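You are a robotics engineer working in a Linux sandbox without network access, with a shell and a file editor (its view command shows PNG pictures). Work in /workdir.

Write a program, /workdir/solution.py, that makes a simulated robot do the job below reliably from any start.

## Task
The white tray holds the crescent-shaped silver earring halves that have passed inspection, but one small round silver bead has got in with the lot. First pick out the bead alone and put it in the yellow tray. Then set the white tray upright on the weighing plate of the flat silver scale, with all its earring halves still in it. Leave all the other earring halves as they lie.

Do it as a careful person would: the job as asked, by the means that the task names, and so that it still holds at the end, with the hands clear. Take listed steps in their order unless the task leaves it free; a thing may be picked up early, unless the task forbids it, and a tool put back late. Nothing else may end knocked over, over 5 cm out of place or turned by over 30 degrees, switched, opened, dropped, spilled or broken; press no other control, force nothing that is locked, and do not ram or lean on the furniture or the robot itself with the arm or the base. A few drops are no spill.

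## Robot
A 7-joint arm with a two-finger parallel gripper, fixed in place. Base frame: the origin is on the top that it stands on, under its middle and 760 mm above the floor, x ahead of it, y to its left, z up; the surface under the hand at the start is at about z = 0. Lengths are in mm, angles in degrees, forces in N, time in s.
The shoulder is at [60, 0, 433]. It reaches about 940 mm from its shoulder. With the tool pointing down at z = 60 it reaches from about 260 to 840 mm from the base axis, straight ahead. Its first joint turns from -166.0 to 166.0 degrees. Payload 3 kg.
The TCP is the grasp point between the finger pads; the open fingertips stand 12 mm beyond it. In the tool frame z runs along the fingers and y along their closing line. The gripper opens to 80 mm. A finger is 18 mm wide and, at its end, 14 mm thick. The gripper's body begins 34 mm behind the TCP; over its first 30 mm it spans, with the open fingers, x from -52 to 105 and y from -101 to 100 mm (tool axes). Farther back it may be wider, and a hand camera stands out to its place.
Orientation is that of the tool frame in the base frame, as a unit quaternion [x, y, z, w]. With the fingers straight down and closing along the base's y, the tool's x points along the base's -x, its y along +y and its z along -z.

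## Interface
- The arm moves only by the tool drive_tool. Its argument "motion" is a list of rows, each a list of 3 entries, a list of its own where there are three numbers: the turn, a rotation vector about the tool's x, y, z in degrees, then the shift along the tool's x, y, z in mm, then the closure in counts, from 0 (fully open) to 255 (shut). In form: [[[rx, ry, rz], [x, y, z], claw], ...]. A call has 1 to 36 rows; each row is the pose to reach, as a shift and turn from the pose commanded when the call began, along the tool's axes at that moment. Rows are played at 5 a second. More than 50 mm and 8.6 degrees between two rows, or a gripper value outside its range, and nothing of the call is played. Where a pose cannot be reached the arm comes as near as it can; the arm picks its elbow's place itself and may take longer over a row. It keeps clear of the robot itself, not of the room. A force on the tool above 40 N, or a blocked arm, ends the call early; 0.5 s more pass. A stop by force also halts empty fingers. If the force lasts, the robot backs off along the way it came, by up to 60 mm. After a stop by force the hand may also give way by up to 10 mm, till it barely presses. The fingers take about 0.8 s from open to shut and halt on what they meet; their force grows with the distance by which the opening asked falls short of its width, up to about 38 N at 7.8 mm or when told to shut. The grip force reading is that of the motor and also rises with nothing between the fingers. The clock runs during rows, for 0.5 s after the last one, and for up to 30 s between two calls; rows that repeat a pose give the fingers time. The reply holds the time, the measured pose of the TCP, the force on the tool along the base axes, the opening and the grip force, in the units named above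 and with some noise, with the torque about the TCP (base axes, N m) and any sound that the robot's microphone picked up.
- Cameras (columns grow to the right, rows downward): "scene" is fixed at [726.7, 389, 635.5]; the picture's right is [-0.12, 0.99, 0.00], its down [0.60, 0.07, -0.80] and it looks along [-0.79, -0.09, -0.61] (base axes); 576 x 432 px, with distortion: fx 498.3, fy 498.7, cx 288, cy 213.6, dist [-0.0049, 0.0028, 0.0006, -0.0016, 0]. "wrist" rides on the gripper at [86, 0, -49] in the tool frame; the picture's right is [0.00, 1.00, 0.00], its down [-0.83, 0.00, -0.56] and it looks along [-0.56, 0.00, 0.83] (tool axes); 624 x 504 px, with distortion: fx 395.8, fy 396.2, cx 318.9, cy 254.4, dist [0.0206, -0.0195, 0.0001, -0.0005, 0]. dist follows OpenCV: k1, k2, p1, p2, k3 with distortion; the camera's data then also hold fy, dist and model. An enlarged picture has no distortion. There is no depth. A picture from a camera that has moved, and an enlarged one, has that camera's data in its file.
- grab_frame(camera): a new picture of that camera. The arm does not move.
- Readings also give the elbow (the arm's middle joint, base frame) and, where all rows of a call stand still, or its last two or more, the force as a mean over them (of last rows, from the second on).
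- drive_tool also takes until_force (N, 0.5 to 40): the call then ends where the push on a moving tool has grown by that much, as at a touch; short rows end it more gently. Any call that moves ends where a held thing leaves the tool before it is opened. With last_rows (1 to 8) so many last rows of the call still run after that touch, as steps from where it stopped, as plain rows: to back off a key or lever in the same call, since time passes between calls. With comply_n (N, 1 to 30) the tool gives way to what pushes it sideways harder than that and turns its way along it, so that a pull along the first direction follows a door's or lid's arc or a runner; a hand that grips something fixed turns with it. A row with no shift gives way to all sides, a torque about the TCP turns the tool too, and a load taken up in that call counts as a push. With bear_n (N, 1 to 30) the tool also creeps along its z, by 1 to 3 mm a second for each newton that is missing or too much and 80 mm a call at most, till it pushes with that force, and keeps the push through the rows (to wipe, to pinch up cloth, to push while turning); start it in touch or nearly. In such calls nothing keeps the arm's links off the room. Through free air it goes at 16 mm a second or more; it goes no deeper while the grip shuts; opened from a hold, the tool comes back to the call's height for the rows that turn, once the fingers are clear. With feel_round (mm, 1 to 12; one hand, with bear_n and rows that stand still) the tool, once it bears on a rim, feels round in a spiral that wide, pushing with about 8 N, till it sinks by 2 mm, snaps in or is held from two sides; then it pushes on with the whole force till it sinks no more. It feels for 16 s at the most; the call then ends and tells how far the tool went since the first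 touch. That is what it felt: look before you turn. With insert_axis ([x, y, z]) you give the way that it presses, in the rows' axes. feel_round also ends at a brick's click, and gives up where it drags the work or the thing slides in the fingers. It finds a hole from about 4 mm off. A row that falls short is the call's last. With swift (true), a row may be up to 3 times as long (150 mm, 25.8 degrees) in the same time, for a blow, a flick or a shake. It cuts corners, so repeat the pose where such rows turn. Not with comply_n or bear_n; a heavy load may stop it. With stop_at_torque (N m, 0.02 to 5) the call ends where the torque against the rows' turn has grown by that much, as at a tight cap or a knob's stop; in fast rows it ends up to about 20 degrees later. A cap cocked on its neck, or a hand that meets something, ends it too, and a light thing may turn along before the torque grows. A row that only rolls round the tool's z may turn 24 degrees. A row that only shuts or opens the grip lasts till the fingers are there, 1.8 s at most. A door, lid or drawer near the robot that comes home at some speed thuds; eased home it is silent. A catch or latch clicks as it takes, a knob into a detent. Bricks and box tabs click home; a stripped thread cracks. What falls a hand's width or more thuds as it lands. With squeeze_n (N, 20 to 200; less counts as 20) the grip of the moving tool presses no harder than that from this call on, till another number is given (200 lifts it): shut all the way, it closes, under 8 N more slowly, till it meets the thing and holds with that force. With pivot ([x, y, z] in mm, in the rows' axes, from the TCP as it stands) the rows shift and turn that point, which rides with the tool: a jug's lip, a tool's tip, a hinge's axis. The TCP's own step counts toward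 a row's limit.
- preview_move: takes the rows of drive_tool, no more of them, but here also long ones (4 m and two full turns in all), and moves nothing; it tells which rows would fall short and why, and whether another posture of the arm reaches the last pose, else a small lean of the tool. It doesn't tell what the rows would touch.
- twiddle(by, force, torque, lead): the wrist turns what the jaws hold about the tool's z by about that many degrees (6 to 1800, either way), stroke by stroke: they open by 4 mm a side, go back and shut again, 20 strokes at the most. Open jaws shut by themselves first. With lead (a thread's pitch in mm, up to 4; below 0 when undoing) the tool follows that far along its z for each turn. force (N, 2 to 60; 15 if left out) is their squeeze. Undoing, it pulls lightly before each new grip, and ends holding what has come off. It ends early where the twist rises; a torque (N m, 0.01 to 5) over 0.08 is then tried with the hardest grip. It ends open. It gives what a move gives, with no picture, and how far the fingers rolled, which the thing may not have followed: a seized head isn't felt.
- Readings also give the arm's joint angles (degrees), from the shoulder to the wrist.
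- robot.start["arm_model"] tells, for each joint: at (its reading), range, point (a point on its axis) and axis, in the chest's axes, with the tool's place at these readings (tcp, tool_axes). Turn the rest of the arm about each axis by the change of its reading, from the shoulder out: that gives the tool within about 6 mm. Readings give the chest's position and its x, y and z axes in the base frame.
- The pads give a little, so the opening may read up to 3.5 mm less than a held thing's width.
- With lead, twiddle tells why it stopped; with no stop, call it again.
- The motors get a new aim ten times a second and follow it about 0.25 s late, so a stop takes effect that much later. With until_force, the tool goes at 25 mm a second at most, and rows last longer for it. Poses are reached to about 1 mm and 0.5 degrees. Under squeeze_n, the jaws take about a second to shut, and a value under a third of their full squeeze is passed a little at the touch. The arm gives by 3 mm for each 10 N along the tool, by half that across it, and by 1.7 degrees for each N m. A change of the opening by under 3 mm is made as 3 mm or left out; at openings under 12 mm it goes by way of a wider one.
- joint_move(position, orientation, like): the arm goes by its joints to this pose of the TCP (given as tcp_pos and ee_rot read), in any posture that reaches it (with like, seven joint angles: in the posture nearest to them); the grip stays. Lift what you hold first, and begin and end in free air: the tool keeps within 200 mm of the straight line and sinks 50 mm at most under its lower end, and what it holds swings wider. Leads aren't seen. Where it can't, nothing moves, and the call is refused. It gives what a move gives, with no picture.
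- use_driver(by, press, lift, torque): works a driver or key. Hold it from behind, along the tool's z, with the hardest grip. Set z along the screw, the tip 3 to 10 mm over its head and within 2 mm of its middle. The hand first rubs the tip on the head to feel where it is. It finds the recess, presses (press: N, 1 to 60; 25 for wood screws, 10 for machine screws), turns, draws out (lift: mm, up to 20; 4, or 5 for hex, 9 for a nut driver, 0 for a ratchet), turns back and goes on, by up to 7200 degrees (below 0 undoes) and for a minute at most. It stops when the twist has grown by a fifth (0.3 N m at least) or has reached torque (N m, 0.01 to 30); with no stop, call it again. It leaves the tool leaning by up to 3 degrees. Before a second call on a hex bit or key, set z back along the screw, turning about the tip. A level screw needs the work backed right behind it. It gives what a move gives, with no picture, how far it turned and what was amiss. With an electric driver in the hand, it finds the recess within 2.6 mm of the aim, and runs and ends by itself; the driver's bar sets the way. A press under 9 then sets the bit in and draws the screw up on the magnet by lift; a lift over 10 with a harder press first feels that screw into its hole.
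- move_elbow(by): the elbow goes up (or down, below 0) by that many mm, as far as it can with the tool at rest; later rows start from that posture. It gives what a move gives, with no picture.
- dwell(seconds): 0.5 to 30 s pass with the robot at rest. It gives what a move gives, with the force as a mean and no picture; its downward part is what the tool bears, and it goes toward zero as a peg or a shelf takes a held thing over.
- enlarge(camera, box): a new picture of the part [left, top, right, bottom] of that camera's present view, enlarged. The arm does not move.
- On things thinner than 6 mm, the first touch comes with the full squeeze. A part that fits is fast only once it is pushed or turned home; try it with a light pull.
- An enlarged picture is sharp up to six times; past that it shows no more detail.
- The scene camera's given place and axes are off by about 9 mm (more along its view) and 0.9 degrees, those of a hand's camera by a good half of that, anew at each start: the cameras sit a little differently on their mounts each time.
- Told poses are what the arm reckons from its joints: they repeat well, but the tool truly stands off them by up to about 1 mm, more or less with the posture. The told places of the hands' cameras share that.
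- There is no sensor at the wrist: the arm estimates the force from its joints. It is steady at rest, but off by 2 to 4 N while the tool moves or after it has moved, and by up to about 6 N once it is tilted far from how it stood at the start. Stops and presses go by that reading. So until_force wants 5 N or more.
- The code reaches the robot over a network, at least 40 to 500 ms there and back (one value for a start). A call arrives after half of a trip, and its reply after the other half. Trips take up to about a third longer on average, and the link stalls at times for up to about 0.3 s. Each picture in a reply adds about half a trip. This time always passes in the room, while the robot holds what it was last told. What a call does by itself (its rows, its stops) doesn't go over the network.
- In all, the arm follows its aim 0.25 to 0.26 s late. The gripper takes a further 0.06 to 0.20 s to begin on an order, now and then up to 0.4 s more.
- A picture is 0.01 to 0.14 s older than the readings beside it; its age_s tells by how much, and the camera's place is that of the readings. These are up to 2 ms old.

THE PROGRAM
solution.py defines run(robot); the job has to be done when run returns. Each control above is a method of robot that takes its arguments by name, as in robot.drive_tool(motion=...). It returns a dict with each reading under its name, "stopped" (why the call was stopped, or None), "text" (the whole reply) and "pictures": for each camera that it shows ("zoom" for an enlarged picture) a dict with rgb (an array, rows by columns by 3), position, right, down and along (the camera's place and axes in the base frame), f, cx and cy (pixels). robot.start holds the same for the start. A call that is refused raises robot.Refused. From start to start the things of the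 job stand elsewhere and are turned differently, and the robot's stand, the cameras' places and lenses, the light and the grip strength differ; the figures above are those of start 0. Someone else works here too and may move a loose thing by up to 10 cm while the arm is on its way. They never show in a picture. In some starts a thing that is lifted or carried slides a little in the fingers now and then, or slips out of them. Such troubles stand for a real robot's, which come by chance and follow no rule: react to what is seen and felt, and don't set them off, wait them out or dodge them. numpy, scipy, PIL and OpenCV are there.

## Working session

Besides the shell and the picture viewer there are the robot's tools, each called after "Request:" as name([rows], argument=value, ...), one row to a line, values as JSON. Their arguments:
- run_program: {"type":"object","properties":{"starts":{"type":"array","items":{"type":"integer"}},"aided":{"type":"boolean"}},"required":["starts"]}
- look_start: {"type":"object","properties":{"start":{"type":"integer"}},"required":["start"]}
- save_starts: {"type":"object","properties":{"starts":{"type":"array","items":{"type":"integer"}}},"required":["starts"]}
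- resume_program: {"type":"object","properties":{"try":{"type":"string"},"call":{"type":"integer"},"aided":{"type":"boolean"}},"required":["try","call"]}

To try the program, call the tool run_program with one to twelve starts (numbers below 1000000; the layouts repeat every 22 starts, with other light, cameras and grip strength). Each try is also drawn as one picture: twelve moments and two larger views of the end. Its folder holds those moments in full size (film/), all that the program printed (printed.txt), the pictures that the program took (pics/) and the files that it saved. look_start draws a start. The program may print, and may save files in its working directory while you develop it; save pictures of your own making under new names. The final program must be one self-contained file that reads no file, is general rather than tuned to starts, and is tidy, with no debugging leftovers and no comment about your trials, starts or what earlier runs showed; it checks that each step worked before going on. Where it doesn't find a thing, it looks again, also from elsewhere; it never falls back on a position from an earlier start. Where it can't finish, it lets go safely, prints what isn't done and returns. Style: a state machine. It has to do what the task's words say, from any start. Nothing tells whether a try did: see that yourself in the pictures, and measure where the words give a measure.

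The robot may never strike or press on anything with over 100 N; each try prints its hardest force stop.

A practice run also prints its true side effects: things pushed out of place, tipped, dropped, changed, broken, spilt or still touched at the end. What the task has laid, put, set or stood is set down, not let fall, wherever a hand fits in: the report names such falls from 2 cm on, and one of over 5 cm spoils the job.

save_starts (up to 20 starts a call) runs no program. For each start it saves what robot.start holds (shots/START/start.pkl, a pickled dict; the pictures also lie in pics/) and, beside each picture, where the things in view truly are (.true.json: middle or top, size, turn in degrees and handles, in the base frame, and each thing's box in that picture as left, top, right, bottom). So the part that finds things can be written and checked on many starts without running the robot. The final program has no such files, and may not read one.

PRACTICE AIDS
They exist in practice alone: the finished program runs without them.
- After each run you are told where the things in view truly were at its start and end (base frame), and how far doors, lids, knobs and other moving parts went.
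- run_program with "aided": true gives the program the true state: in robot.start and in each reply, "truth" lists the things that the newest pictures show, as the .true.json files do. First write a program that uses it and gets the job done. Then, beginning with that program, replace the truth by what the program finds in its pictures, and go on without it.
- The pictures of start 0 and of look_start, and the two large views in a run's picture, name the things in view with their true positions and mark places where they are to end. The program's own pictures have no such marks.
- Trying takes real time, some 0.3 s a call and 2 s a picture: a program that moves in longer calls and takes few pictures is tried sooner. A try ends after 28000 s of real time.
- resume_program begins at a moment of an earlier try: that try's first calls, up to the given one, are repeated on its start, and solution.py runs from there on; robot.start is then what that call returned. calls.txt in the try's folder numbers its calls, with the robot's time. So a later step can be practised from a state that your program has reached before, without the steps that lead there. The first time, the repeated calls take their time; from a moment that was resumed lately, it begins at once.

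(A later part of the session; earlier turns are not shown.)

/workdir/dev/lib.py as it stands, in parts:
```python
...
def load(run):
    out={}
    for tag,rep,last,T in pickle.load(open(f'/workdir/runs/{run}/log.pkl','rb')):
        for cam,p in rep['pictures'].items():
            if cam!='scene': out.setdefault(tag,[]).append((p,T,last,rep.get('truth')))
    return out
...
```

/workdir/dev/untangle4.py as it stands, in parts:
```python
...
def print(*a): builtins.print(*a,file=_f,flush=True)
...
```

```bash
cd /workdir && cat src/e_job.py; cat dev/build.sh dev/wrap.py dev/lg.sh
```

```text
# ---------------------------------------------------------------- planning

def finger_room(hand, opening, obstacles):
    """How far the obstacles stay from the strip that the fingers come down on and sweep."""
    strip = (FINGER_WIDTH, opening + 2 * FINGER_THICKNESS, 0.0)
    return outside(strip, hand.local(obstacles * FLAT + hand.origin[2] * UP)).min(initial=np.inf)


def bead_grips(bead, obstacles):
    """The (hand, opening) pairs that can take the bead, the roomiest and plainest first."""
    options = []
    for turned in range(-185, 20, 5):
        heading = azimuth(bead) + turned
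        for opening, shift in product((20.0, 14.0), (0, -2, 2, -4, 4, -6, 6)):
            hand = hand_at(bead + unit(heading) * shift + BEAD_GRIP * UP, heading)
            room = finger_room(hand, opening, obstacles)
            merit = min(room, 4) - abs(turned + 5) / 90 - abs(shift) / 3 + opening / 6
            if room > -0.5:
                options.append((merit, hand, opening))
    return [option[1:] for option in sorted(options, key=lambda option: -option[0])]


def wall_grips(tray, contents, obstacles):
    """The hand poses that can pinch a long wall, the roomiest and nearest the load first."""
    load = tray.local(contents)[:, 1].mean() if len(contents) else 0.0
    body = np.array(list(product((-52, 105), (-101, 101), (-34,))))
    options = []
    for side, shift, turned in product((1, -1), (0, -5, 5, -10, 10, -16, 16), (0, 180)):
        wall = tray.moved([shift, side * (TRAY[1] - TRAY_WALL) / 2, WALL_GRIP], turned * UP)
        hand = Pose(wall.origin, wall.axes @ FINGERS_DOWN)
        room = finger_room(hand, WALL_OPENING, contents)
        if hand.origin[2] < TRAY_HEIGHT + FINGERTIP:
            room = min(room, finger_room(hand, WALL_OPENING, obstacles) + 2)
        merit = min(room, 2) - abs(shift) / 8 - abs(twist(hand)) / 90 + 0.5 * (side * load > 0)
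        if room > 0 and twist(hand) > -270 and hand.world(body)[:, 2].min() > TRAY_HEIGHT + 6:
            options.append((merit, hand))
    return [hand for _, hand in sorted(options, key=lambda option: -option[0])]


def pan_of(scale):
    return scale.moved([-PAN_SHIFT, 0, SCALE_HEIGHT])


def way_onto(scale, tray, obstacles):
    """The tray's places short of the scale's edge, just over it and on the scale, all at foot
    level, and whether nothing lies on that way."""
    start, foot = level(tray.origin * FLAT, tray.heading), outline(TRAY, 4)[0]
    limit = np.array([SCALE[0] / 2 - 25, SCALE[1] / 2 - 25, 0])
    ahead = scale.world(np.clip(scale.local(start.origin), -limit, limit)) - start.origin
    distance = np.linalg.norm(ahead)
    if distance < 1:
        return start, start, start, True
    places = [Pose(start.origin + ahead * run / distance, start.axes)
              for run in np.arange(0, distance + 16)]
    room = np.array([outside(SCALE, scale.local(place.world(foot))).min() for place in places])
    free = all(outside(TRAY, place.local(obstacles)).min(initial=np.inf) > 1 for place in places[::5])
    return places[np.argmax(room < 8)], places[np.argmax(room < -8)], places[-1], free


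# ---------------------------------------------------------------- the job

class State(Enum):
    SURVEY = auto()
    CALIBRATE = auto()
    FIND_YELLOW = auto()
    FIND_BEAD = auto()
    PICK_BEAD = auto()
    PLACE_BEAD = auto()
    CHECK_BEAD = auto()
    FIND_SCALE = auto()
    GRIP_TRAY = auto()
    CARRY_TRAY = auto()
    CHECK_TRAY = auto()
    DONE = auto()


@dataclass
class Thing:
    name: str
    colour: str
    shape: tuple
    height: float
    pose: Pose = None

    def find_in(self, view, around, reach):
        """The thing's rough pose by its colour and size, or None."""
        score, pose = find_by_colour(view, self.colour, self.shape, self.height, around, reach)
        return pose if score > 0.62 else None


class Job:
    """The state machine: each state is the method of its name and returns the next state."""

    def __init__(self, robot):
        self.robot, self.arm = robot, Arm(robot)
        self.white = Thing("white tray", "silver", TRAY, TRAY_HEIGHT)
        self.yellow = Thing("yellow tray", "yellow", TRAY, TRAY_HEIGHT)
        self.scale = Thing("scale", "silver", SCALE, SCALE_HEIGHT)
        self.mount, self.sightings = np.zeros(6), []
        self.bead, self.obstacles, self.halves = None, None, 0
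        self.unfolded = self.bead_lifted = False
        self.to_do = ["the bead is not in the yellow tray", "the white tray is not on the scale"]

    def run(self):
        state, visits = State.SURVEY, Counter()
        try:
            while state is not State.DONE:
                visits[state] += 1
                if visits[state] > MOST_VISITS:
                    raise Failure(f"the step {state.name} keeps going wrong")
                state = getattr(self, state.name.lower())()
        except (Failure, self.robot.Refused) as reason:
            print(f"Stopped: {reason}.")
            self.let_go()
        print("Not done: " + "; ".join(self.to_do) + "." if self.to_do else "Done.")

    def let_go(self):
        """Set down whatever is held and take the hand clear."""
        with suppress(self.robot.Refused):
            if self.arm.opening == 0:
                here = self.arm.pose
                self.arm.feel_down(Pose(here.origin * FLAT + (FINGERTIP + 1) * UP, here.axes))
                self.arm.grip(WALL_OPENING + 2)
            self.arm.rise(SAFE_HEIGHT + 40)

    # Looking.

    def picture(self):
        return View(self.robot.grab_frame(camera="wrist")["pictures"]["wrist"], self.mount)

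    def close_up(self, view, tray):
        """An enlarged picture of the part of the view that holds the tray."""
        corners = np.array(list(product((-75, 75), (-60, 60), (0, TRAY_HEIGHT))))
        pixels, size = view.project(tray.world(corners)), np.array(view.shade.shape[::-1])
        half = size / 2 * min(1.0, max(np.ptp(pixels, axis=0) / size))
        middle = np.clip((pixels.min(0) + pixels.max(0)) / 2, half, size - half)
        box = [int(edge) for edge in (*(middle - half), *(middle + half))]
        return View(self.robot.enlarge(camera="wrist", box=box)["pictures"]["zoom"], self.mount)

    def look(self, target, height, turned=-5.0):
        goal = viewpoint(target, height, turned)
        if self.unfolded:
            self.arm.rise(SAFE_HEIGHT)
            if self.arm.opening:
                self.arm.opening = FULLY_OPEN
            self.arm.travel(goal)
        else:
            self.arm.unfold(goal)
            self.unfolded = True
        return self.picture()

    def wide_views(self, thing):
        """Views from high up, each with the place that it looks at: the thing's last place,
        where the fixed camera shows it, and then all round the robot."""
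        if thing.pose is not None:
            yield self.look(thing.pose.origin * FLAT, WIDE_HEIGHT), thing.pose.origin
        scene = View(self.robot.grab_frame(camera="scene")["pictures"]["scene"])
        anchor = self.yellow.find_in(scene, SHOULDER, 800)
        seen = thing.find_in(scene, *((anchor.origin, 350) if anchor else (SHOULDER, 800)))
        places = [pose.origin * FLAT for pose in (seen, anchor, thing.pose) if pose is not None]
        first = azimuth(places[0] if places else self.arm.pose.origin)
        round_about = sorted(range(-100, 101, 40), key=lambda angle: abs(angle - first))
        for place in places + [SHOULDER + 370 * unit(angle) for angle in round_about]:
            yield self.look(place, WIDE_HEIGHT + 20, -15.0), place

    def supports(self, thing, around):
        """The planes that a tray may stand on: the mat, the scale, or aslant on its edge."""
        planes = [Pose(around * FLAT)]
        if thing is self.white and self.scale.pose is not None:
            planes.append(Pose(around * FLAT + SCALE_HEIGHT * UP))
            spot = self.scale.pose.local(around) * FLAT
            axis = np.argmax(abs(spot[:2]) - np.array(SCALE[:2]) / 2)
            outward = np.eye(3)[axis] * np.sign(spot[axis])
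            spot[axis] = outward[axis] * SCALE[axis] / 2
            planes += [self.scale.pose.moved(spot + SCALE_HEIGHT * UP, np.cross(UP, outward) * slope)
                       for slope in (10, 14, 18, 23)]
        return planes

    def locate(self, thing, height=CLOSE_HEIGHT, turned=-5.0):
        """Measure a tray's pose from near by; gives the plain and the enlarged view of it."""
        def guesses():
            if thing.pose is not None:
                yield thing.pose
            for view, around in self.wide_views(thing):
                guess, _ = spot_tray(view, thing.colour, self.supports(thing, around), 150,
                                     range(0, 180, 3))
                if guess is not None:
                    yield guess

        for guess in guesses():
            view = self.look(guess.origin, height, turned)
            zoom = self.close_up(view, guess)
            tray, _ = spot_tray(zoom, thing.colour, [guess], 20, range(-8, 9, 2))
            if tray is not None:
                thing.pose = settled(zoom, tray)
                return view, zoom
        raise Failure(f"the {thing.name} is nowhere to be seen")

    def locate_scale(self):
        for view, around in self.wide_views(self.scale):
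            rough = self.scale.find_in(view, around, 350)
            if rough is None:
                continue
            if gap(rough.origin, around) > 60:
                view = self.look(rough.origin, WIDE_HEIGHT)
                rough = self.scale.find_in(view, rough.origin, 250) or rough
            agreed, pose, _ = fit_scale(view, rough)
            pose = face_display(view, pose)
            if agreed > 0.55 and pose is not None:
                self.scale.pose = pose
                return
        raise Failure("the scale is nowhere to be seen")

    def things_on_mat(self, view, around, bead=None):
        """Points of the yellow tray's foot and of whatever else the view shows on the mat."""
        known = [thing for thing in (self.white, self.yellow, self.scale) if thing.pose is not None]
        points = around * FLAT + grid(170, 170, 2.0)
        strange = view.sample(view.share("mat"), points) < 0.2
        strange &= ~hidden_by_fingers(view, self.arm.pose, points)
        for thing, height in product(known, np.linspace(0, TRAY_HEIGHT, 4)):
            sighted = view.at_height(points, thing.pose.origin[2] + height)
            strange &= outside(thing.shape, thing.pose.local(sighted)) > 3
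        if bead is not None:
            strange &= np.linalg.norm(view.at_height(points, bead[2]) - bead, axis=-1) > 12
        strange = cv2.morphologyEx(np.uint8(strange), cv2.MORPH_OPEN, np.ones((2, 2))) > 0
        return np.vstack([points[strange], self.yellow.pose.world(outline(TRAY, 2)[0])])

    def bead_in_yellow(self):
        for height, turned in VIEWS[:2]:
            _, zoom = self.locate(self.yellow, height, turned)
            if find_bead_in(zoom, self.yellow.pose) is not None:
                return True
        return False

    def bead_in_white(self):
        """Look for the bead in the white tray from one side after another."""
        for height, turned in VIEWS:
            _, zoom = self.locate(self.white, height, turned)
            tray = self.white.pose
            self.bead = find_bead_in(zoom, tray)
            if self.bead is not None:
                contents = find_contents(zoom, tray, self.bead)
                self.halves = self.halves or len(contents)
                self.obstacles = np.vstack(contents + [tray.world(outline(TRAY_INSIDE, 2)[0])])
                return True
        return False

    def bead_on_mat(self):
        """Look for a dropped bead on the mat round the two trays."""
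        middle = (self.white.pose.origin + self.yellow.pose.origin) * FLAT / 2
        walls = [self.white.pose.world(outline(TRAY, 2)[0])]
        for along, across in ((0, 0), (0, -90), (0, 90), (-110, 0)):
            place = level(middle, azimuth(middle)).moved([along, across, 0])
            view = self.look(place.origin, CLOSE_HEIGHT)
            self.bead = find_bead(view, place, 80, 80)
            if self.bead is not None:
                self.obstacles = np.vstack(walls + [self.things_on_mat(view, self.bead, self.bead)])
                return True
        return False

    def sight_white(self, view, rough):
        """Note the white tray's rim in a view whose camera is not calibrated yet."""
        zoom = self.close_up(view, rough)
        planes = [rough.moved(height * UP) for height in range(-16, 17, 4)]
        tray, rays = spot_tray(zoom, self.white.colour, planes, 25, range(-8, 9, 2), LIFTED)
        if tray is not None:
            self.white.pose = level(tray.origin * FLAT, tray.heading)
            self.sightings.append((zoom, tray, rays))
        return tray is not None

    # States.

    def survey(self):
        self.sightings = []
        for view, around in self.wide_views(self.white):
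            rough = self.white.find_in(view, around, 350)
            if rough is not None and self.sight_white(view, rough):
                self.yellow.pose = self.yellow.find_in(view, around, 400)
                return State.CALIBRATE
        raise Failure("the white tray is nowhere to be seen")

    def calibrate(self):
        """See the white tray with the hand turned two ways, to learn how the camera sits."""
        for height, turned in VIEWS[1::-1]:
            if not self.sight_white(self.look(self.white.pose.origin, height, turned), self.white.pose):
                return State.SURVEY
        mount, tray, error = fit_mount(self.sightings)
        if error > 0.3 or np.linalg.norm(mount[:3]) > 25:
            return State.SURVEY
        self.mount, self.white.pose = mount, tray
        return State.FIND_YELLOW

    def find_yellow(self):
        self.locate(self.yellow)
        return State.FIND_BEAD

    def find_bead(self):
        if self.bead_in_white():
            return State.PICK_BEAD
        if self.bead_in_yellow():
            return State.CHECK_BEAD
        if self.bead_on_mat():
            return State.PICK_BEAD
        raise Failure("the bead is nowhere to be seen")

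    def pick_bead(self):
        arm = self.arm
        grips = (grip for grip in bead_grips(self.bead, self.obstacles) if arm.can_reach(grip[0]))
        hand, opening = next(grips, (None, None))
        if hand is None:
            raise Failure("the fingers have no room round the bead")
        arm.opening = opening
        arm.travel(hand.moved([0, 0, -HOVER]))
        bead = find_bead(self.picture(), Pose(self.bead - BEAD_RADIUS * UP), 6, 6)
        if bead is None or gap(bead, self.bead) > 3:
            return State.FIND_BEAD
        if not arm.feel_down(hand):
            return State.FIND_BEAD
        arm.grip(0)
        if abs(arm.width - BEAD_WIDTH) < 2:
            self.grip_height = arm.pose.origin[2] - (self.bead[2] - BEAD_RADIUS)
            arm.rise(BEAD_CARRY_HEIGHT)
        if abs(arm.width - BEAD_WIDTH) < 2:
            return State.PLACE_BEAD
        arm.grip(opening)
        return State.FIND_BEAD

    def place_bead(self):
        arm, tray = self.arm, self.yellow.pose
        arm.travel(hand_at(tray.origin + BEAD_CARRY_HEIGHT * UP, azimuth(tray.origin) - 5))
        if abs(arm.width - BEAD_WIDTH) > 2:
            arm.grip(WALL_OPENING)
            return State.CHECK_BEAD
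        if not still_there(self.picture(), tray):
            self.locate(self.yellow)
            return State.PLACE_BEAD
        low = hand_at(tray.origin + (TRAY_FLOOR + self.grip_height) * UP, arm.pose.heading)
        if not arm.feel_down(low) and arm.pose.origin[2] > low.origin[2] + 8:
            self.locate(self.yellow)
            return State.PLACE_BEAD
        arm.grip(20.0)
        return State.CHECK_BEAD

    def check_bead(self):
        if not self.bead_in_yellow():
            return State.FIND_BEAD
        self.to_do.pop(0)
        return State.FIND_SCALE

    def find_scale(self):
        self.locate_scale()
        return State.GRIP_TRAY

    def grip_tray(self):
        arm = self.arm
        view, zoom = self.locate(self.white)
        tray = self.white.pose
        contents = np.vstack(find_contents(zoom, tray) + [np.empty((0, 3))])
        self.obstacles = self.things_on_mat(view, tray.origin)
        scale_foot = self.scale.pose.world(outline(SCALE, 2)[0])
        grips = wall_grips(tray, contents, np.vstack([self.obstacles, scale_foot]))
        hand = next((hand for hand in grips if arm.can_reach(hand)), None)
        if hand is None:
            raise Failure("the fingers have no room at the white tray's walls")
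        arm.opening = WALL_OPENING
        arm.travel(hand.moved([0, 0, -HOVER]))
        if not still_there(self.picture(), tray) or not arm.feel_down(hand):
            return State.GRIP_TRAY
        arm.grip(0)
        if not self.holds_wall():
            arm.grip(WALL_OPENING)
            return State.GRIP_TRAY
        self.hold = tray.relative(arm.pose)
        return State.CARRY_TRAY

    def holds_wall(self):
        return 0.8 < self.arm.width < 4.5

    def carry(self, places):
        """Take the held tray through these places; tells whether it is still held."""
        poses = [self.arm.pose]
        for place in places:
            poses += between(poses[-1], place.absolute(self.hold), CARRY_STEP)
        return self.arm.follow(poses[1:]) and self.holds_wall()

    def follow_slide(self):
        """Measure how the tray now sits in the fingers; tells whether that grip will do."""
        view, hand = self.picture(), self.arm.pose
        expected = hand.absolute(self.hold.relative(Pose(np.zeros(3))))
        agreed, tray, _ = max((fit_tray(view, expected.moved(-sunk * UP), SAGGING)
                               for sunk in range(0, 13, 3)), key=lambda fit: fit[0])
        hold = tray.relative(hand)
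        if agreed < 0.12 or tray.tilt > 12 or hold.origin[2] > TRAY_HEIGHT + FINGERTIP - 4:
            return False
        self.hold = hold
        return True

    def carry_tray(self):
        """Carry the tray close above the mat and the scale, so that a slip does no harm."""
        arm, tray, pan = self.arm, self.white.pose, pan_of(self.scale.pose)
        quarters = (pan.moved(rotation=90 * quarter * UP) for quarter in range(4))
        goal = min(quarters, key=lambda place: abs(twist(place.absolute(self.hold)) + 45))
        short, over, onto, free = way_onto(self.scale.pose, tray, self.obstacles)
        low, high = SKIM * UP, (SCALE_HEIGHT + SKIM + 1.5 if free else TRAY_HEIGHT + 10) * UP
        lifted = Pose(tray.origin + low, tray.axes)
        if free and tray.origin[2] < 1:
            first = [lifted, lifted, short.moved(low), short.moved(low), short.moved(high)]
        else:
            first = [lifted, level(tray.origin * FLAT + high, tray.heading), short.moved(high)]
        held = (self.carry(first) and self.follow_slide()
                and self.carry([short.moved(high), short.moved(high), over.moved(high)])
                and self.follow_slide()
                and self.carry([onto.moved(high), goal.moved(low)]))
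        now = arm.pose.absolute(self.hold.relative(Pose(np.zeros(3))))
        if self.holds_wall():
            support = SCALE_HEIGHT if held else 0.0
            arm.feel_down(Pose(now.origin * FLAT + (support - 0.7) * UP, now.axes).absolute(self.hold))
        arm.grip(WALL_OPENING + 2)
        self.white.pose = goal if held else level(now.origin * FLAT, now.heading)
        return State.CHECK_TRAY

    def check_tray(self):
        _, zoom = self.locate(self.white, turned=-45.0)
        tray = self.white.pose
        halves = len(find_contents(zoom, tray))
        self.locate_scale()
        foot = pan_of(self.scale.pose).local(tray.world(outline(TRAY, 10)[0]))
        if outside(PAN, foot).max() > -3 or abs(foot[:, 2]).max() > 1:
            return State.GRIP_TRAY
        self.to_do.pop()
        if halves < self.halves:
            self.to_do.append(f"only {halves} of the {self.halves} earring halves show in the tray")
        return State.DONE


def run(robot):
    Job(robot).run()
cd /workdir; cat src/[a-e]_*.py > solution.py; for x in "$@"; do cat dev/$x.py >> solution.py; done; python3 -m pyflakes solution.py 2>/dev/null; python3 -c "import ast;ast.parse(open('/workdir/solution.py').read())"; wc -l solution.py


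# ---- development harness (never part of the final program)
import pickle as _pk, builtins as _b, functools as _ft, time as _t
_dbg=open('dbg.txt','w');_log=[];_truth={};_clock=[0.]
def _say(*a): _b.print(f'{_clock[0]:5.1f}',*a,file=_dbg,flush=True)
def _f(x):
    if isinstance(x,Pose): return f"P({x.origin[0]:.1f},{x.origin[1]:.1f},{x.origin[2]:.1f} h{x.heading:.1f} t{x.tilt:.1f})"
    if isinstance(x,View): return 'view'
    if isinstance(x,np.ndarray): return np.round(x,1).tolist() if x.size<8 else f'[{len(x)}]'
    if isinstance(x,(tuple,list)): return '('+' '.join(str(_f(y)) for y in x[:5])+(f' ..{len(x)}' if len(x)>5 else '')+')'
    if isinstance(x,(float,np.floating)): return f'{x:.2f}'
    return x
def _trace(name,owner=None):
    fn=getattr(owner,name) if owner else globals()[name]
    @_ft.wraps(fn)
    def g(*a,**k):
        t=_t.process_time();r=fn(*a,**k);_say('  ',name,_f(r),f'[{_t.process_time()-t:.1f}s]' if _t.process_time()-t>1 else '');return r
    setattr(owner,name,g) if owner else globals().__setitem__(name,g)
for _n in 'find_by_colour spot_tray settled still_there fit_scale face_display fit_mount find_bead find_contents way_onto'.split(): _trace(_n)
for _n in 'feel_down can_reach'.split(): _trace(_n,Arm)
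for _n in ['things_on_mat','follow_slide']+[s.name.lower() for s in State][:-1]: _trace(_n,Job)
class _Robot:
    def __init__(s,r): s._r=r;s.Refused=r.Refused;s.start=r.start;s.last=r.start;_log.append(('start',r.start,r.start,{}))
    def __getattr__(s,n):
        def call(**k):
            try: r=getattr(s._r,n)(**k)
            except s._r.Refused as e: _say(n,'REFUSED',e);raise
            if 'tcp_pos' in r:
                s.last=r;_clock[0]=r['time_s'];R=Rotation.from_quat(r['ee_rot']).as_matrix()
                _say(n[:5],len(k.get('motion',[])),r['tcp_pos'],round(bearing(R[:,0])),np.round(r['joint angles']).astype(int).tolist(),'Fz',r['contact_force'][2],'w',r['width'],r['stopped'] or '',[(a,r[a]) for a in r if 'out of reach' in a or 'meet' in a or 'sound' in a or 'heard' in a] or '')
            if r.get('pictures'):
                for t in r.get('truth') or []:
                    if not(t['name']=='silver bead' and t['centre'][2]>100): _truth[t['name']]=t
                _log.append((f'{len(_log)}',r,s.last,dict(_truth)))
                W=_truth.get('good parts tray');B=_truth.get('silver bead')
                _say(' pic',len(_log)-1,*(['W',W['centre'],W['yaw'],W['tilt']] if W else []),*(['B',B['centre']] if B else []))
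            return r
        return call
_fs=Job.follow_slide
def _fs2(s):
    r=_fs(s);_say('   hold',_f(s.hold),'tray',_f(s.arm.pose.absolute(s.hold.relative(Pose(np.zeros(3))))));return r
Job.follow_slide=_fs2
def run(robot):
    try: Job(_Robot(robot)).run()
    finally: _pk.dump(_log,open('log.pkl','wb'))
sed -e "s/\.0\([],]\)/\1/g; s/the force on the tool changed.*/FORCE/; s/  */ /g; s/, /,/g" /workdir/runs/$1/dbg.txt | cut -c1-${2:-170}
```

```bash
cd /workdir && sh dev/lg.sh 029_start4 200 | tail -120; ls runs | tail -8
```

```text
 43.5 find_by_colour (0.98 P(98.5,-385,0.0 h48.0 t0.0)) 
 49.8 drive 12 [73.7,-539.8,310.1] -103 [-75,8,-13,128,3,44,-167] Fz -1.9 w 80.1 
 49.8 pic 17 W [177,-198,10] -42.0 0 B [272,-314,9]
 49.8 find_by_colour (0.92 P(82,-385,0.0 h48.0 t0.0)) 
 49.8 fit_scale (0.97 P(85.6,-389.4,0.0 h46.8 t0.0) [134]) 
 49.8 face_display P(85.6,-389.4,0.0 h-133.2 t0.0) 
 49.8 find_scale State.GRIP_TRAY [1.3s]
 53.6 drive 12 [202.2,-241.6,110.2] -65 [-60,18,1,172,0,-10,-175] Fz -1.9 w 80.1 
 53.6 pic 18 W [177,-198,10] -42.0 0 B [272,-314,9]
 53.6 pic 19 W [177,-198,10] -42.0 0 B [272,-314,9]
 53.6 spot_tray (P(177,-197.5,0.2 h137.7 t0.2) [136]) 
 53.6 settled P(176.9,-197.3,0.0 h137.8 t0.0) 
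 53.6 find_contents ([213] [160] [215] [136]) 
 53.6 things_on_mat [2909] 
 53.6 can_reach True 
 57.0 drive 5 [203,-168,53] -42 [-49,38,0,173,0,-31,-187] Fz -2.2 w 46.2 
 57.0 pic 20 W [177,-198,10] -42.0 0 B [272,-314,9]
 57.0 still_there True 
 59.6 drive 9 [203.3,-169.1,33.2] -42 [-46,43,-5,170,-6,-32,-182] Fz -2.2 w 12.1 [('out of reach,approached as far as the arm can','row 6 (row 6: joint 6 at its end (1 is at the shoulder); short by 7.
 60.8 drive 5 [203.3,-169.1,30.6] -42 [-47,44,-4,170,-5,-33,-183] Fz -2.8 w 12.1 [('out of reach,approached as far as the arm can','row 2 (row 2: joint 6 at its end (1 is at the shoulder); short by 5.
 62.0 drive 4 [203.3,-168.5,28.4] -42 [-46,44,-4,169,-5,-33,-183] Fz -2.7 w 12.1 [('out of reach,approached as far as the arm can','row 2 (row 2: joint 6 at its end (1 is at the shoulder); short by 7.
 62.0 feel_down False 
 62.0 grip_tray State.GRIP_TRAY 
 63.6 drive 4 [203.2,-168.6,65.1] -42 [-35,35,-18,174,-22,-28,-168] Fz -1.6 w 12.1 
 65.5 drive 5 [201.2,-243,110] -65 [-54,18,-13,170,-27,-9,-154] Fz 0.0 w 79.6 
 65.5 pic 21 W [177,-198,10] -42.0 0 B [272,-314,9]
 65.5 pic 22 W [177,-198,10] -42.0 0 B [272,-314,9]
 65.5 spot_tray (P(177,-197.4,-0.0 h137.7 t0.1) [136]) 
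 65.5 settled P(177,-197.4,0.0 h137.8 t0.0) 
 65.5 find_contents ([187] [152] [225] [157]) 
 65.5 things_on_mat [2944] 
 65.5 can_reach True 
 68.8 drive 5 [203.3,-168.2,52.4] -42 [-33,40,-19,172,-23,-32,-166] Fz -1.6 w 44.7 
 68.8 pic 23 W [177,-198,10] -42.0 0 B [272,-314,9]
 68.8 still_there True 
 71.1 drive 8 [203.3,-168.3,34.3] -42 [-47,43,-3,170,-4,-33,-183] Fz -0.7 w 11.7 [('out of reach,approached as far as the arm can','row 5 (row 5: joint 6 at its end (1 is at the shoulder); short by 7.
 72.4 drive 5 [203.9,-168.6,30] -42 [-46,44,-3,170,-4,-33,-184] Fz -1.5 w 11.7 [('out of reach,approached as far as the arm can','row 2 (row 2: joint 6 at its end (1 is at the shoulder); short by 4.0 
 73.6 drive 4 [203.9,-168.3,27.8] -42 [-46,44,-4,169,-5,-33,-182] Fz -0.7 w 11.7 [('out of reach,approached as far as the arm can','row 2 (row 2: joint 6 at its end (1 is at the shoulder); short by 6.
 73.6 feel_down False 
 73.6 grip_tray State.GRIP_TRAY 
 75.2 drive 4 [203.4,-169.2,65.1] -42 [-35,35,-17,174,-21,-28,-169] Fz -1.4 w 11.7 
 77.0 drive 5 [201.4,-242.6,109.6] -65 [-54,18,-12,170,-27,-9,-155] Fz -1.7 w 80.1 
 77.0 pic 24 W [177,-198,10] -42.0 0 B [272,-314,9]
 77.0 pic 25 W [177,-198,10] -42.0 0 B [272,-314,9]
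 77.0 spot_tray (P(176.7,-197.3,0.0 h137.7 t0.1) [136]) 
 77.0 settled P(176.7,-197.3,0.0 h137.8 t0.0) 
 77.0 find_contents ([194] [150] [219] [160]) 
 77.0 things_on_mat [2994] 
 77.0 can_reach True 
 80.3 drive 5 [203.4,-168.2,52.8] -42 [-35,40,-16,172,-20,-32,-169] Fz -1.2 w 47.5 
 80.3 pic 26 W [177,-198,10] -42.0 0 B [272,-314,9]
 80.3 still_there True 
 82.4 drive 9 [203.4,-169,39.3] -42 [-48,42,-2,171,-3,-33,-184] Fz -1.1 w 11.4 [('out of reach,approached as far as the arm can','row 4 (row 4: joint 6 at its end (1 is at the shoulder); short by 4.0 
 83.7 drive 6 [203.4,-168.8,33.8] -42 [-47,43,-3,170,-4,-33,-183] Fz 0.0 w 11.4 [('out of reach,approached as far as the arm can','row 2 (row 2: joint 6 at its end (1 is at the shoulder); short by 3.0
 84.9 drive 5 [203.8,-168.8,30.5] -42 [-46,44,-3,170,-4,-33,-183] Fz -0.3 w 11.4 [('out of reach,approached as far as the arm can','row 2 (row 2: joint 6 at its end (1 is at the shoulder); short by 5.
 84.9 feel_down False 
 84.9 grip_tray State.GRIP_TRAY 
 86.5 drive 4 [203.9,-169.5,65.1] -42 [-37,35,-15,174,-17,-28,-172] Fz -2.2 w 11.4 
 88.4 drive 5 [201.4,-242.8,109.7] -65 [-55,18,-11,171,-22,-9,-158] Fz -1.3 w 80.1 
 88.4 pic 27 W [177,-198,10] -42.0 0 B [272,-314,9]
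 88.4 pic 28 W [177,-198,10] -42.0 0 B [272,-314,9]
 88.4 spot_tray (P(177,-197.1,0.1 h137.7 t0.2) [136]) 
 88.4 settled P(176.9,-197.1,0.0 h137.8 t0.0) 
 88.4 find_contents ([214] [157] [208] [153]) 
 88.4 things_on_mat [2919] 
 88.4 can_reach True 
 91.7 drive 5 [202.8,-168.1,52.3] -42 [-36,40,-16,172,-20,-32,-169] Fz -1.4 w 45.3 
 91.7 pic 29 W [177,-198,10] -42.0 0 B [272,-314,9]
 91.7 still_there True 
 93.8 drive 8 [203.2,-168.4,36.7] -42 [-52,42,2,171,2,-33,-190] Fz -1.8 w 12.3 [('out of reach,approached as far as the arm can','row 4 (row 4: joint 6 at its end (1 is at the shoulder); short by 4.0 
 95.1 drive 5 [204.4,-168,32.6] -42 [-52,43,2,170,2,-33,-190] Fz -1.3 w 12.3 [('out of reach,approached as far as the arm can','row 2 (row 2: joint 6 at its end (1 is at the shoulder); short by 6.0 mm
 96.3 drive 5 [203.6,-169,29.9] -42 [-52,44,4,170,5,-33,-192] Fz -1.3 w 12.3 [('out of reach,approached as far as the arm can','row 2 (row 2: joint 6 at its end (1 is at the shoulder); short by 5.0 mm
 96.3 feel_down False 
 96.3 grip_tray State.GRIP_TRAY 
 97.9 drive 4 [204.4,-169,65.6] -42 [-33,35,-20,173,-24,-28,-166] Fz -3.0 w 12.3 
 99.8 drive 5 [200.9,-242.7,109.7] -65 [-52,18,-15,170,-30,-10,-152] Fz -1.7 w 80.1 
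 99.8 pic 30 W [177,-198,10] -42.0 0 B [272,-314,9]
 99.8 pic 31 W [177,-198,10] -42.0 0 B [272,-314,9]
 99.8 spot_tray (P(176.9,-197,0.1 h137.7 t0.1) [136]) 
 99.8 settled P(176.8,-197,0.0 h137.8 t0.0) 
 99.8 find_contents ([199] [161] [220] [145]) 
 99.8 things_on_mat [2876] 
 99.8 can_reach False 
 99.8 can_reach False 
 99.8 can_reach False 
 99.8 can_reach True 
104.0 drive 5 [150.3,-226.2,52.7] -42 [-46,41,-27,168,-36,-30,-173] Fz -0.2 w 45.3 
104.0 pic 32 W [177,-198,10] -42.0 0 B [272,-314,9]
104.0 still_there True 
107.5 drive 9 [150.8,-226.1,17] -42 [-53,48,-17,164,-23,-33,-183] Fz -0.6 w 12.3 
107.5 feel_down True 
109.8 drive 3 [150.7,-226,17] -42 [-53,48,-17,164,-23,-33,-183] Fz -0.6 w 2.4 
109.8 grip_tray State.CARRY_TRAY 
109.8 way_onto (P(147.5,-231.1,0.0 h137.8 t0.0) P(137,-243.2,0.0 h137.8 t0.0) P(90.1,-297.8,0.0 h137.8 t0.0) True) 
112.2 drive 8 [121.2,-259.3,39.2] -42 [-60,41,-21,164,-32,-26,-185] Fz -2.9 w 2.4 
112.2 pic 33 W [147,-232,32] -42.0 0 B [272,-314,9]
112.2 follow_slide True 
112.2 hold P(-0.2,38,17.5 h179.9 t2.0) tray P(146.1,-231.5,20.4 h137.8 t2.0)
114.5 drive 4 [112,-272.1,39.3] -42 [-67,40,-20,162,-38,-23,-185] Fz -2.3 w 2.4 
114.5 pic 34 W [138,-244,33] -42.0 2 B [272,-314,9]
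114.5 follow_slide True 
114.5 hold P(-0.2,37.8,17.4 h179.9 t1.6) tray P(137.3,-243.9,22.0 h137.8 t0.2)
120.2 drive 18 [70.4,-350.3,39] -133 [-90,37,-2,155,-11,-13,-127] Fz 5.2 w 2.4 
121.5 drive 2 [70.4,-350.3,38.9] -133 [-90,37,-2,155,-12,-12,-127] Fz -2.3 w 2.4 stopped in row 2: FORCE
121.5 feel_down False 
123.8 drive 3 [70.3,-350.2,39.7] -133 [-90,37,-2,155,-12,-12,-127] Fz -2.2 w 14.3 
123.8 carry_tray State.CHECK_TRAY 
125.3 drive 3 [69.6,-349.8,65.2] -133 [-91,31,-1,157,-13,-9,-126] Fz -3.4 w 14.3 
126.9 drive 4 [84.7,-393,127.9] -132 [-94,19,5,154,-12,7,-126] Fz -2.4 w 80.1 
126.9 pic 35 W [98,-378,28] -133.0 0 B [272,-314,9]
126.9 pic 36 W [98,-378,28] -133.0 0 B [272,-314,9]
126.9 spot_tray (P(97.7,-377,18.0 h46.6 t0.4) [127]) 
126.9 settled P(97.7,-377.1,18.0 h46.6 t0.0) 
126.9 find_contents ([174] [125] [196] [176]) 
130.4 drive 8 [82.5,-532.1,290.6] -93 [-105,9,18,130,-4,41,-172] Fz -1.2 w 80.1 
130.4 pic 37 W [98,-378,28] -133.0 0 B [272,-314,9]
130.4 find_by_colour (0.92 P(80.1,-383.9,0.0 h48.0 t0.0)) 
130.4 fit_scale (0.96 P(82.5,-394.2,0.0 h48.5 t0.0) [132]) 
130.4 face_display P(82.5,-394.2,0.0 h-131.5 t0.0) 
130.4 check_tray State.DONE 
025_start1
026_start1
027_start177
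027_start23
028_start177
028_start23
029_start2
029_start4
```

```bash
cd /workdir && sh dev/lg.sh 029_start2 200 | tail -75; cat dev/fk.py
```

```text
 21.2 can_reach True 
 23.4 drive 3 [304.4,215.8,52] 36 [50,35,-15,157,-38,-14,-142] Fz 0.7 w 20.2 
 23.4 pic 12 W [304,212,10] 48.0 0 B [304,216,9]
 23.4 find_bead [304.5,217.1,8.5] 
 25.7 drive 8 [303.9,216.1,17.7] 36 [51,43,-16,153,-36,-18,-142] Fz 1.4 w 20.2 
 25.7 feel_down True 
 27.7 drive 3 [304,216.1,17.7] 36 [51,43,-16,153,-36,-18,-142] Fz 1.4 w 8.0 
 28.9 drive 3 [303.8,215.9,44.6] 36 [50,36,-15,156,-38,-15,-142] Fz -0.3 w 8.0 
 28.9 pick_bead State.PLACE_BEAD 
 30.7 drive 6 [410.6,311.1,45] 36 [29,40,7,134,-33,8,-150] Fz 2.9 w 8.0 
 30.7 pic 13 W [304,212,10] 48.0 0 B [411,312,36]
 30.7 still_there True 
 33.0 drive 7 [411,310.3,17.5] 36 [31,44,4,131,-34,5,-148] Fz 4.1 w 8.0 stopped in row 7: FORCE
 33.0 feel_down True 
 34.8 drive 3 [411,310.3,17.5] 36 [31,44,4,131,-34,5,-148] Fz 4.2 w 19.9 
 34.8 place_bead State.CHECK_BEAD 
 36.4 drive 5 [411.3,310.2,64.9] 36 [26,37,9,136,-33,10,-150] Fz 1.1 w 19.9 
 37.6 drive 3 [427.7,322.4,110.2] 36 [20,31,16,135,-30,17,-154] Fz 3.6 w 80.0 
 37.6 pic 14 W [304,212,10] 48.0 0 B [411,311,9]
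 37.6 pic 15 W [304,212,10] 48.0 0 B [411,311,9]
 37.6 spot_tray (P(411.3,310.4,0.2 h49.8 t0.1) [136]) 
 37.6 settled P(411.3,310.3,0.0 h49.9 t0.0) 
 37.6 find_bead [411.6,310.7,8.5] 
 37.6 check_bead State.FIND_SCALE 
 37.6 pic 16 W [304,212,10] 48.0 0 B [411,311,9]
 37.6 find_by_colour (0.99 P(414.8,313.5,0.0 h48.0 t0.0)) 
 37.6 find_by_colour (0.93 P(502.8,121,0.0 h138.0 t0.0)) 
 42.5 drive 12 [659.1,121.6,309.5] -4 [-3,20,15,112,-7,50,-160] Fz 0.7 w 80.0 
 42.5 pic 17 W [304,212,10] 48.0 0 B [411,311,9]
 42.5 find_by_colour (0.92 P(491.8,121,0.0 h132.0 t0.0)) 
 42.5 fit_scale (0.96 P(496.1,119.9,0.0 h137.0 t0.0) [133]) 
 42.5 face_display P(496.1,119.9,0.0 h-43.0 t0.0) 
 42.5 find_scale State.GRIP_TRAY [1.3s]
 46.0 drive 13 [321.8,224.4,109.2] 36 [33,21,-1,159,-40,-1,-144] Fz 2.9 w 80.0 
 46.0 pic 18 W [304,212,10] 48.0 0 B [411,311,9]
 46.0 pic 19 W [304,212,10] 48.0 0 B [411,311,9]
 46.0 spot_tray (P(304.4,212,0.2 h47.9 t0.0) [136]) 
 46.0 settled P(304.3,211.9,0.0 h47.9 t0.0) 
 46.0 find_contents ([189] [202] [155] [186]) 
 46.0 things_on_mat [2741] 
 46.0 can_reach True 
 47.9 drive 4 [275.6,238.7,52.1] 48 [55,35,-16,156,-44,-13,-143] Fz 2.2 w 55.0 
 47.9 pic 20 W [304,212,10] 48.0 0 B [411,311,9]
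 47.9 still_there True 
 50.2 drive 8 [275.2,237.7,18.1] 48 [60,44,-18,153,-40,-19,-143] Fz 5.6 w 12.0 
 50.2 feel_down True 
 51.8 drive 3 [275.3,237.9,18.5] 48 [60,44,-18,153,-40,-20,-143] Fz 2.0 w 2.5 
 51.8 grip_tray State.CARRY_TRAY 
 51.8 way_onto (P(338.8,181.6,0.0 h47.9 t0.0) P(350.8,171,0.0 h47.9 t0.0) P(404.9,123.5,0.0 h47.9 t0.0) True) 
 54.0 drive 8 [310.3,207.6,40.4] 48 [50,39,-19,154,-48,-16,-146] Fz 1.4 w 2.5 
 54.0 pic 21 W [339,183,32] 48.0 0 B [411,311,9]
 54.0 follow_slide True 
 54.0 hold P(-0.1,38.3,18.6 h0.1 t1.4) tray P(338.5,182.3,20.9 h47.9 t1.5)
 55.6 drive 4 [321.8,196.5,40.3] 48 [52,39,-22,154,-47,-17,-147] Fz 2.1 w 2.5 
 55.6 pic 22 W [351,171,34] 48.0 1 B [411,311,9]
 55.6 follow_slide True 
 55.6 hold P(-0.1,38.3,18.5 h0.1 t1.2) tray P(350.4,170.9,22.0 h47.8 t0.4)
 60.0 drive 18 [508.7,160.6,39.1] -43 [16,40,2,133,-14,8,-107] Fz 2.7 w 2.5 
 61.0 drive 2 [508.9,160.3,36.1] -43 [16,41,1,133,-14,8,-107] Fz 3.3 w 2.5 
 61.0 feel_down True 
 62.6 drive 3 [509,160.5,35.2] -43 [16,41,1,132,-13,7,-106] Fz 1.9 w 14.5 
 62.6 carry_tray State.CHECK_TRAY 
 63.8 drive 3 [509.2,161,65.1] -43 [16,36,2,135,-12,10,-108] Fz 0.8 w 14.5 
 65.2 drive 4 [502,121.9,128.5] -29 [4,24,9,143,-15,14,-124] Fz 0.9 w 80.0 
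 65.2 pic 23 W [483,132,28] -43.0 0 B [411,311,9]
 65.2 pic 24 W [483,132,28] -43.0 0 B [411,311,9]
 65.2 spot_tray (P(483,132,18.1 h-43.0 t0.1) [126]) 
 65.2 settled P(482.9,131.9,18.0 h-42.9 t0.0) 
 65.2 find_contents ([153] [186] [132] [179]) 
 67.8 drive 8 [636.9,145.4,289.5] 9 [-9,20,24,117,-11,46,-168] Fz 1.4 w 80.0 
 67.8 pic 25 W [483,132,28] -43.0 0 B [411,311,9]
 67.8 find_by_colour (0.93 P(490.6,119.9,0.0 h132.0 t0.0)) 
 67.8 fit_scale (0.95 P(496.1,120.2,0.0 h136.9 t0.0) [131]) 
 67.8 face_display P(496.1,120.2,0.0 h-43.1 t0.0) 
 67.8 check_tray State.DONE 
exec(open('/workdir/dev/lib.py').read())
np.set_printoptions(suppress=True,precision=0)
s=pickle.load(open('/workdir/shots/23/start.pkl','rb'));m=s['arm_model']
def fk(q):
    P=np.array(m['point']+[m['tcp']],float);A=np.array(m['axis'],float)
    for i in range(7):
        R=turn(A[i]*(q[i]-m['at'][i]));o=P[i].copy();P[i+1:]=(P[i+1:]-o)@R.T+o;A[i+1:]=A[i+1:]@R.T
    return P+s['chest position'],A
if __name__=='__main__':
  for q in ([48,-49,74,158,59,58,73],[23,-86,76,149,76,94,53],[36,-59,42,123,37,104,71],[8,-54,107,114,61,63,87]):
    P,A=fk(q);w=P[4];a=A[4];t=(160-w[1])/a[1];print(q,'elbow',P[3],'wrist',w,'tcp',P[7],'forearm axis at y=160',w+a*t)
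```

```bash
cd /workdir && ls runs/029_start4 runs/029_start4/film; cat runs/029_start4/printed.txt; cat dev/show.py dev/lib.py; tail -20 runs/029_start4/calls.txt
```

```text
runs/029_start4:
calls.txt
dbg.txt
film
film.png
log.pkl
pics
printed.txt
solution.py

runs/029_start4/film:
00_0s.png
01_5s.png
02_17s.png
03_30s.png
04_42s.png
05_54s.png
06_71s.png
07_82s.png
08_94s.png
09_107s.png
10_121s.png
11_131s.png
Done.
import sys,pickle,cv2,numpy as np
# usage: out cols width run:tag,tag ...
out,cols,w=sys.argv[1],int(sys.argv[2]),int(sys.argv[3]);ims=[]
for a in sys.argv[4:]:
    run,tags=a.split(':');log=pickle.load(open(f'/workdir/runs/{run}/log.pkl','rb'))
    for tag,rep,last,T in log:
        if tag in tags.split(','):
            for cam,p in rep['pictures'].items():
                x=np.ascontiguousarray(p['rgb'][...,::-1]);h=int(w*504/624)
                s=min(w/x.shape[1],h/x.shape[0]); x=cv2.resize(x,None,fx=s,fy=s,interpolation=cv2.INTER_AREA)
                c=np.zeros((h,w,3),np.uint8); c[:min(h,x.shape[0]),:x.shape[1]]=x[:h,:w]
                cv2.putText(c,f'{run} {tag}',(4,14),0,0.45,(0,255,255),1); ims.append(c)
while len(ims)%cols: ims.append(ims[0]*0)
cv2.imwrite(out,np.vstack([np.hstack(ims[i:i+cols]) for i in range(0,len(ims),cols)]))
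import pickle,json,glob,time,sys
exec(open('/workdir/src/a_geometry.py').read()+open('/workdir/src/b_vision.py').read()+open('/workdir/src/c_things.py').read())
RUNS='005_start0 005_start4 005_start5 006_start1 006_start2 006_start3 006_start6 006_start7 006_start8 006_start9 006_start10 006_start11 006_start12 006_start26'.split()
def load(run):
    out={}
    for tag,rep,last,T in pickle.load(open(f'/workdir/runs/{run}/log.pkl','rb')):
        for cam,p in rep['pictures'].items():
            if cam!='scene': out.setdefault(tag,[]).append((p,T,last,rep.get('truth')))
    return out
def tpose(T,n):
    t=T[n]
    if 'top' in t: return level(np.array(t['top'])*FLAT,t['yaw'])
    return level(np.array(t['centre'])-10*UP,t['yaw'])
W,Y,S='good parts tray','bent parts tray','bench scale pan'
def diff(p,q): return f"({p.origin[0]-q.origin[0]:5.1f},{p.origin[1]-q.origin[1]:5.1f},{p.origin[2]-q.origin[2]:4.1f},{wrap(p.heading-q.heading,90):4.1f})"
def draw(view,items,name=None):
    im=np.ascontiguousarray(view.rgb[...,::-1].astype(np.uint8))
    for pts,col in items:
        for u,v in view.project(pts): cv2.circle(im,(int(round(u*8)),int(round(v*8))),8,col,-1,cv2.LINE_AA,3)
    if name: cv2.imwrite(name,im)
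    return im
78 101.6 s preview_move
79 101.9 s preview_move
80 102.2 s preview_move
81 104.0 s drive_tool
82 104.3 s grab_frame
83 107.5 s drive_tool
84 109.8 s drive_tool
85 112.2 s drive_tool
86 112.6 s grab_frame
87 114.5 s drive_tool
88 114.8 s grab_frame
89 120.2 s drive_tool
90 121.5 s drive_tool
91 123.8 s drive_tool
92 125.3 s drive_tool
93 126.9 s drive_tool
94 127.2 s grab_frame
95 127.7 s enlarge
96 130.4 s drive_tool
97 130.7 s grab_frame
```

View /workdir/runs/029_start4/film/10_121s.png

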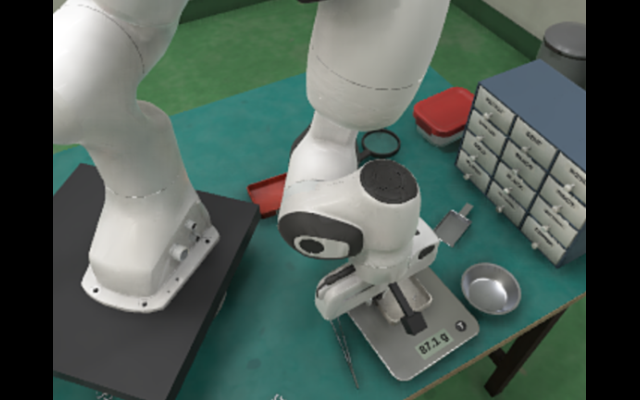

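```bash
cd /workdir && python3 dev/show.py /tmp/a.png 3 520 029_start4:33,34,35 && python3 - <<'E'
import pickle
log=pickle.load(open('/workdir/runs/029_start4/log.pkl','rb'))
for tag,rep,last,T in log:
    if tag in('17','33','34','35','37'):
        print(tag,{k:(v.get('centre') or v.get('top'),v.get('yaw'),v.get('tilt')) for k,v in T.items() if 'scale' in k or 'good' in k or 'tare' in k})
print(log[-1][3].keys())
E
```

```text
17 {'good parts tray': ([177.0, -198.0, 10.0], -42.0, 0), 'bench scale pan': ([97.0, -376.0, 18.0], -43.0, None), 'bench scale': ([85.0, -389.0, 9.0], -43.0, 0), 'bench scale tare button': ([67.0, -489.0, 19.0], None, None)}
33 {'good parts tray': ([147.0, -232.0, 32.0], -42.0, 0), 'bench scale pan': ([94.0, -380.0, 18.0], -41.0, None), 'bench scale': ([82.0, -394.0, 9.0], -41.0, 0), 'bench scale tare button': ([66.0, -495.0, 19.0], None, None)}
34 {'good parts tray': ([138.0, -244.0, 33.0], -42.0, 2), 'bench scale pan': ([94.0, -380.0, 18.0], -41.0, None), 'bench scale': ([82.0, -394.0, 9.0], -41.0, 0), 'bench scale tare button': ([66.0, -495.0, 19.0], None, None)}
35 {'good parts tray': ([98.0, -378.0, 28.0], -133.0, 0), 'bench scale pan': ([94.0, -380.0, 18.0], -41.0, None), 'bench scale': ([82.0, -394.0, 9.0], -41.0, 0), 'bench scale tare button': ([66.0, -495.0, 19.0], None, None)}
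37 {'good parts tray': ([98.0, -378.0, 28.0], -133.0, 0), 'bench scale pan': ([94.0, -380.0, 18.0], -41.0, None), 'bench scale': ([82.0, -394.0, 9.0], -41.0, 0), 'bench scale tare button': ([66.0, -495.0, 19.0], None, None)}
dict_keys(['silver bead', 'bent parts tray', 'good parts tray', 'bench scale pan', 'recast drawer', 'magnifying glass', 'samples drawer', 'broken parts tray', 'bent drawer', 'lid', 'gold drawer', 'parts shovel', 'beads drawer', 'packing box', 'small parts chest', 'black drawer', 'set-aside earring half', 'bench scale', 'rose drawer', 'tweezers leaf', 'steel tweezers', 'bench scale tare button', 'steel weighing dish', 'plated drawer', 'rings drawer', 'seconds drawer'])
```

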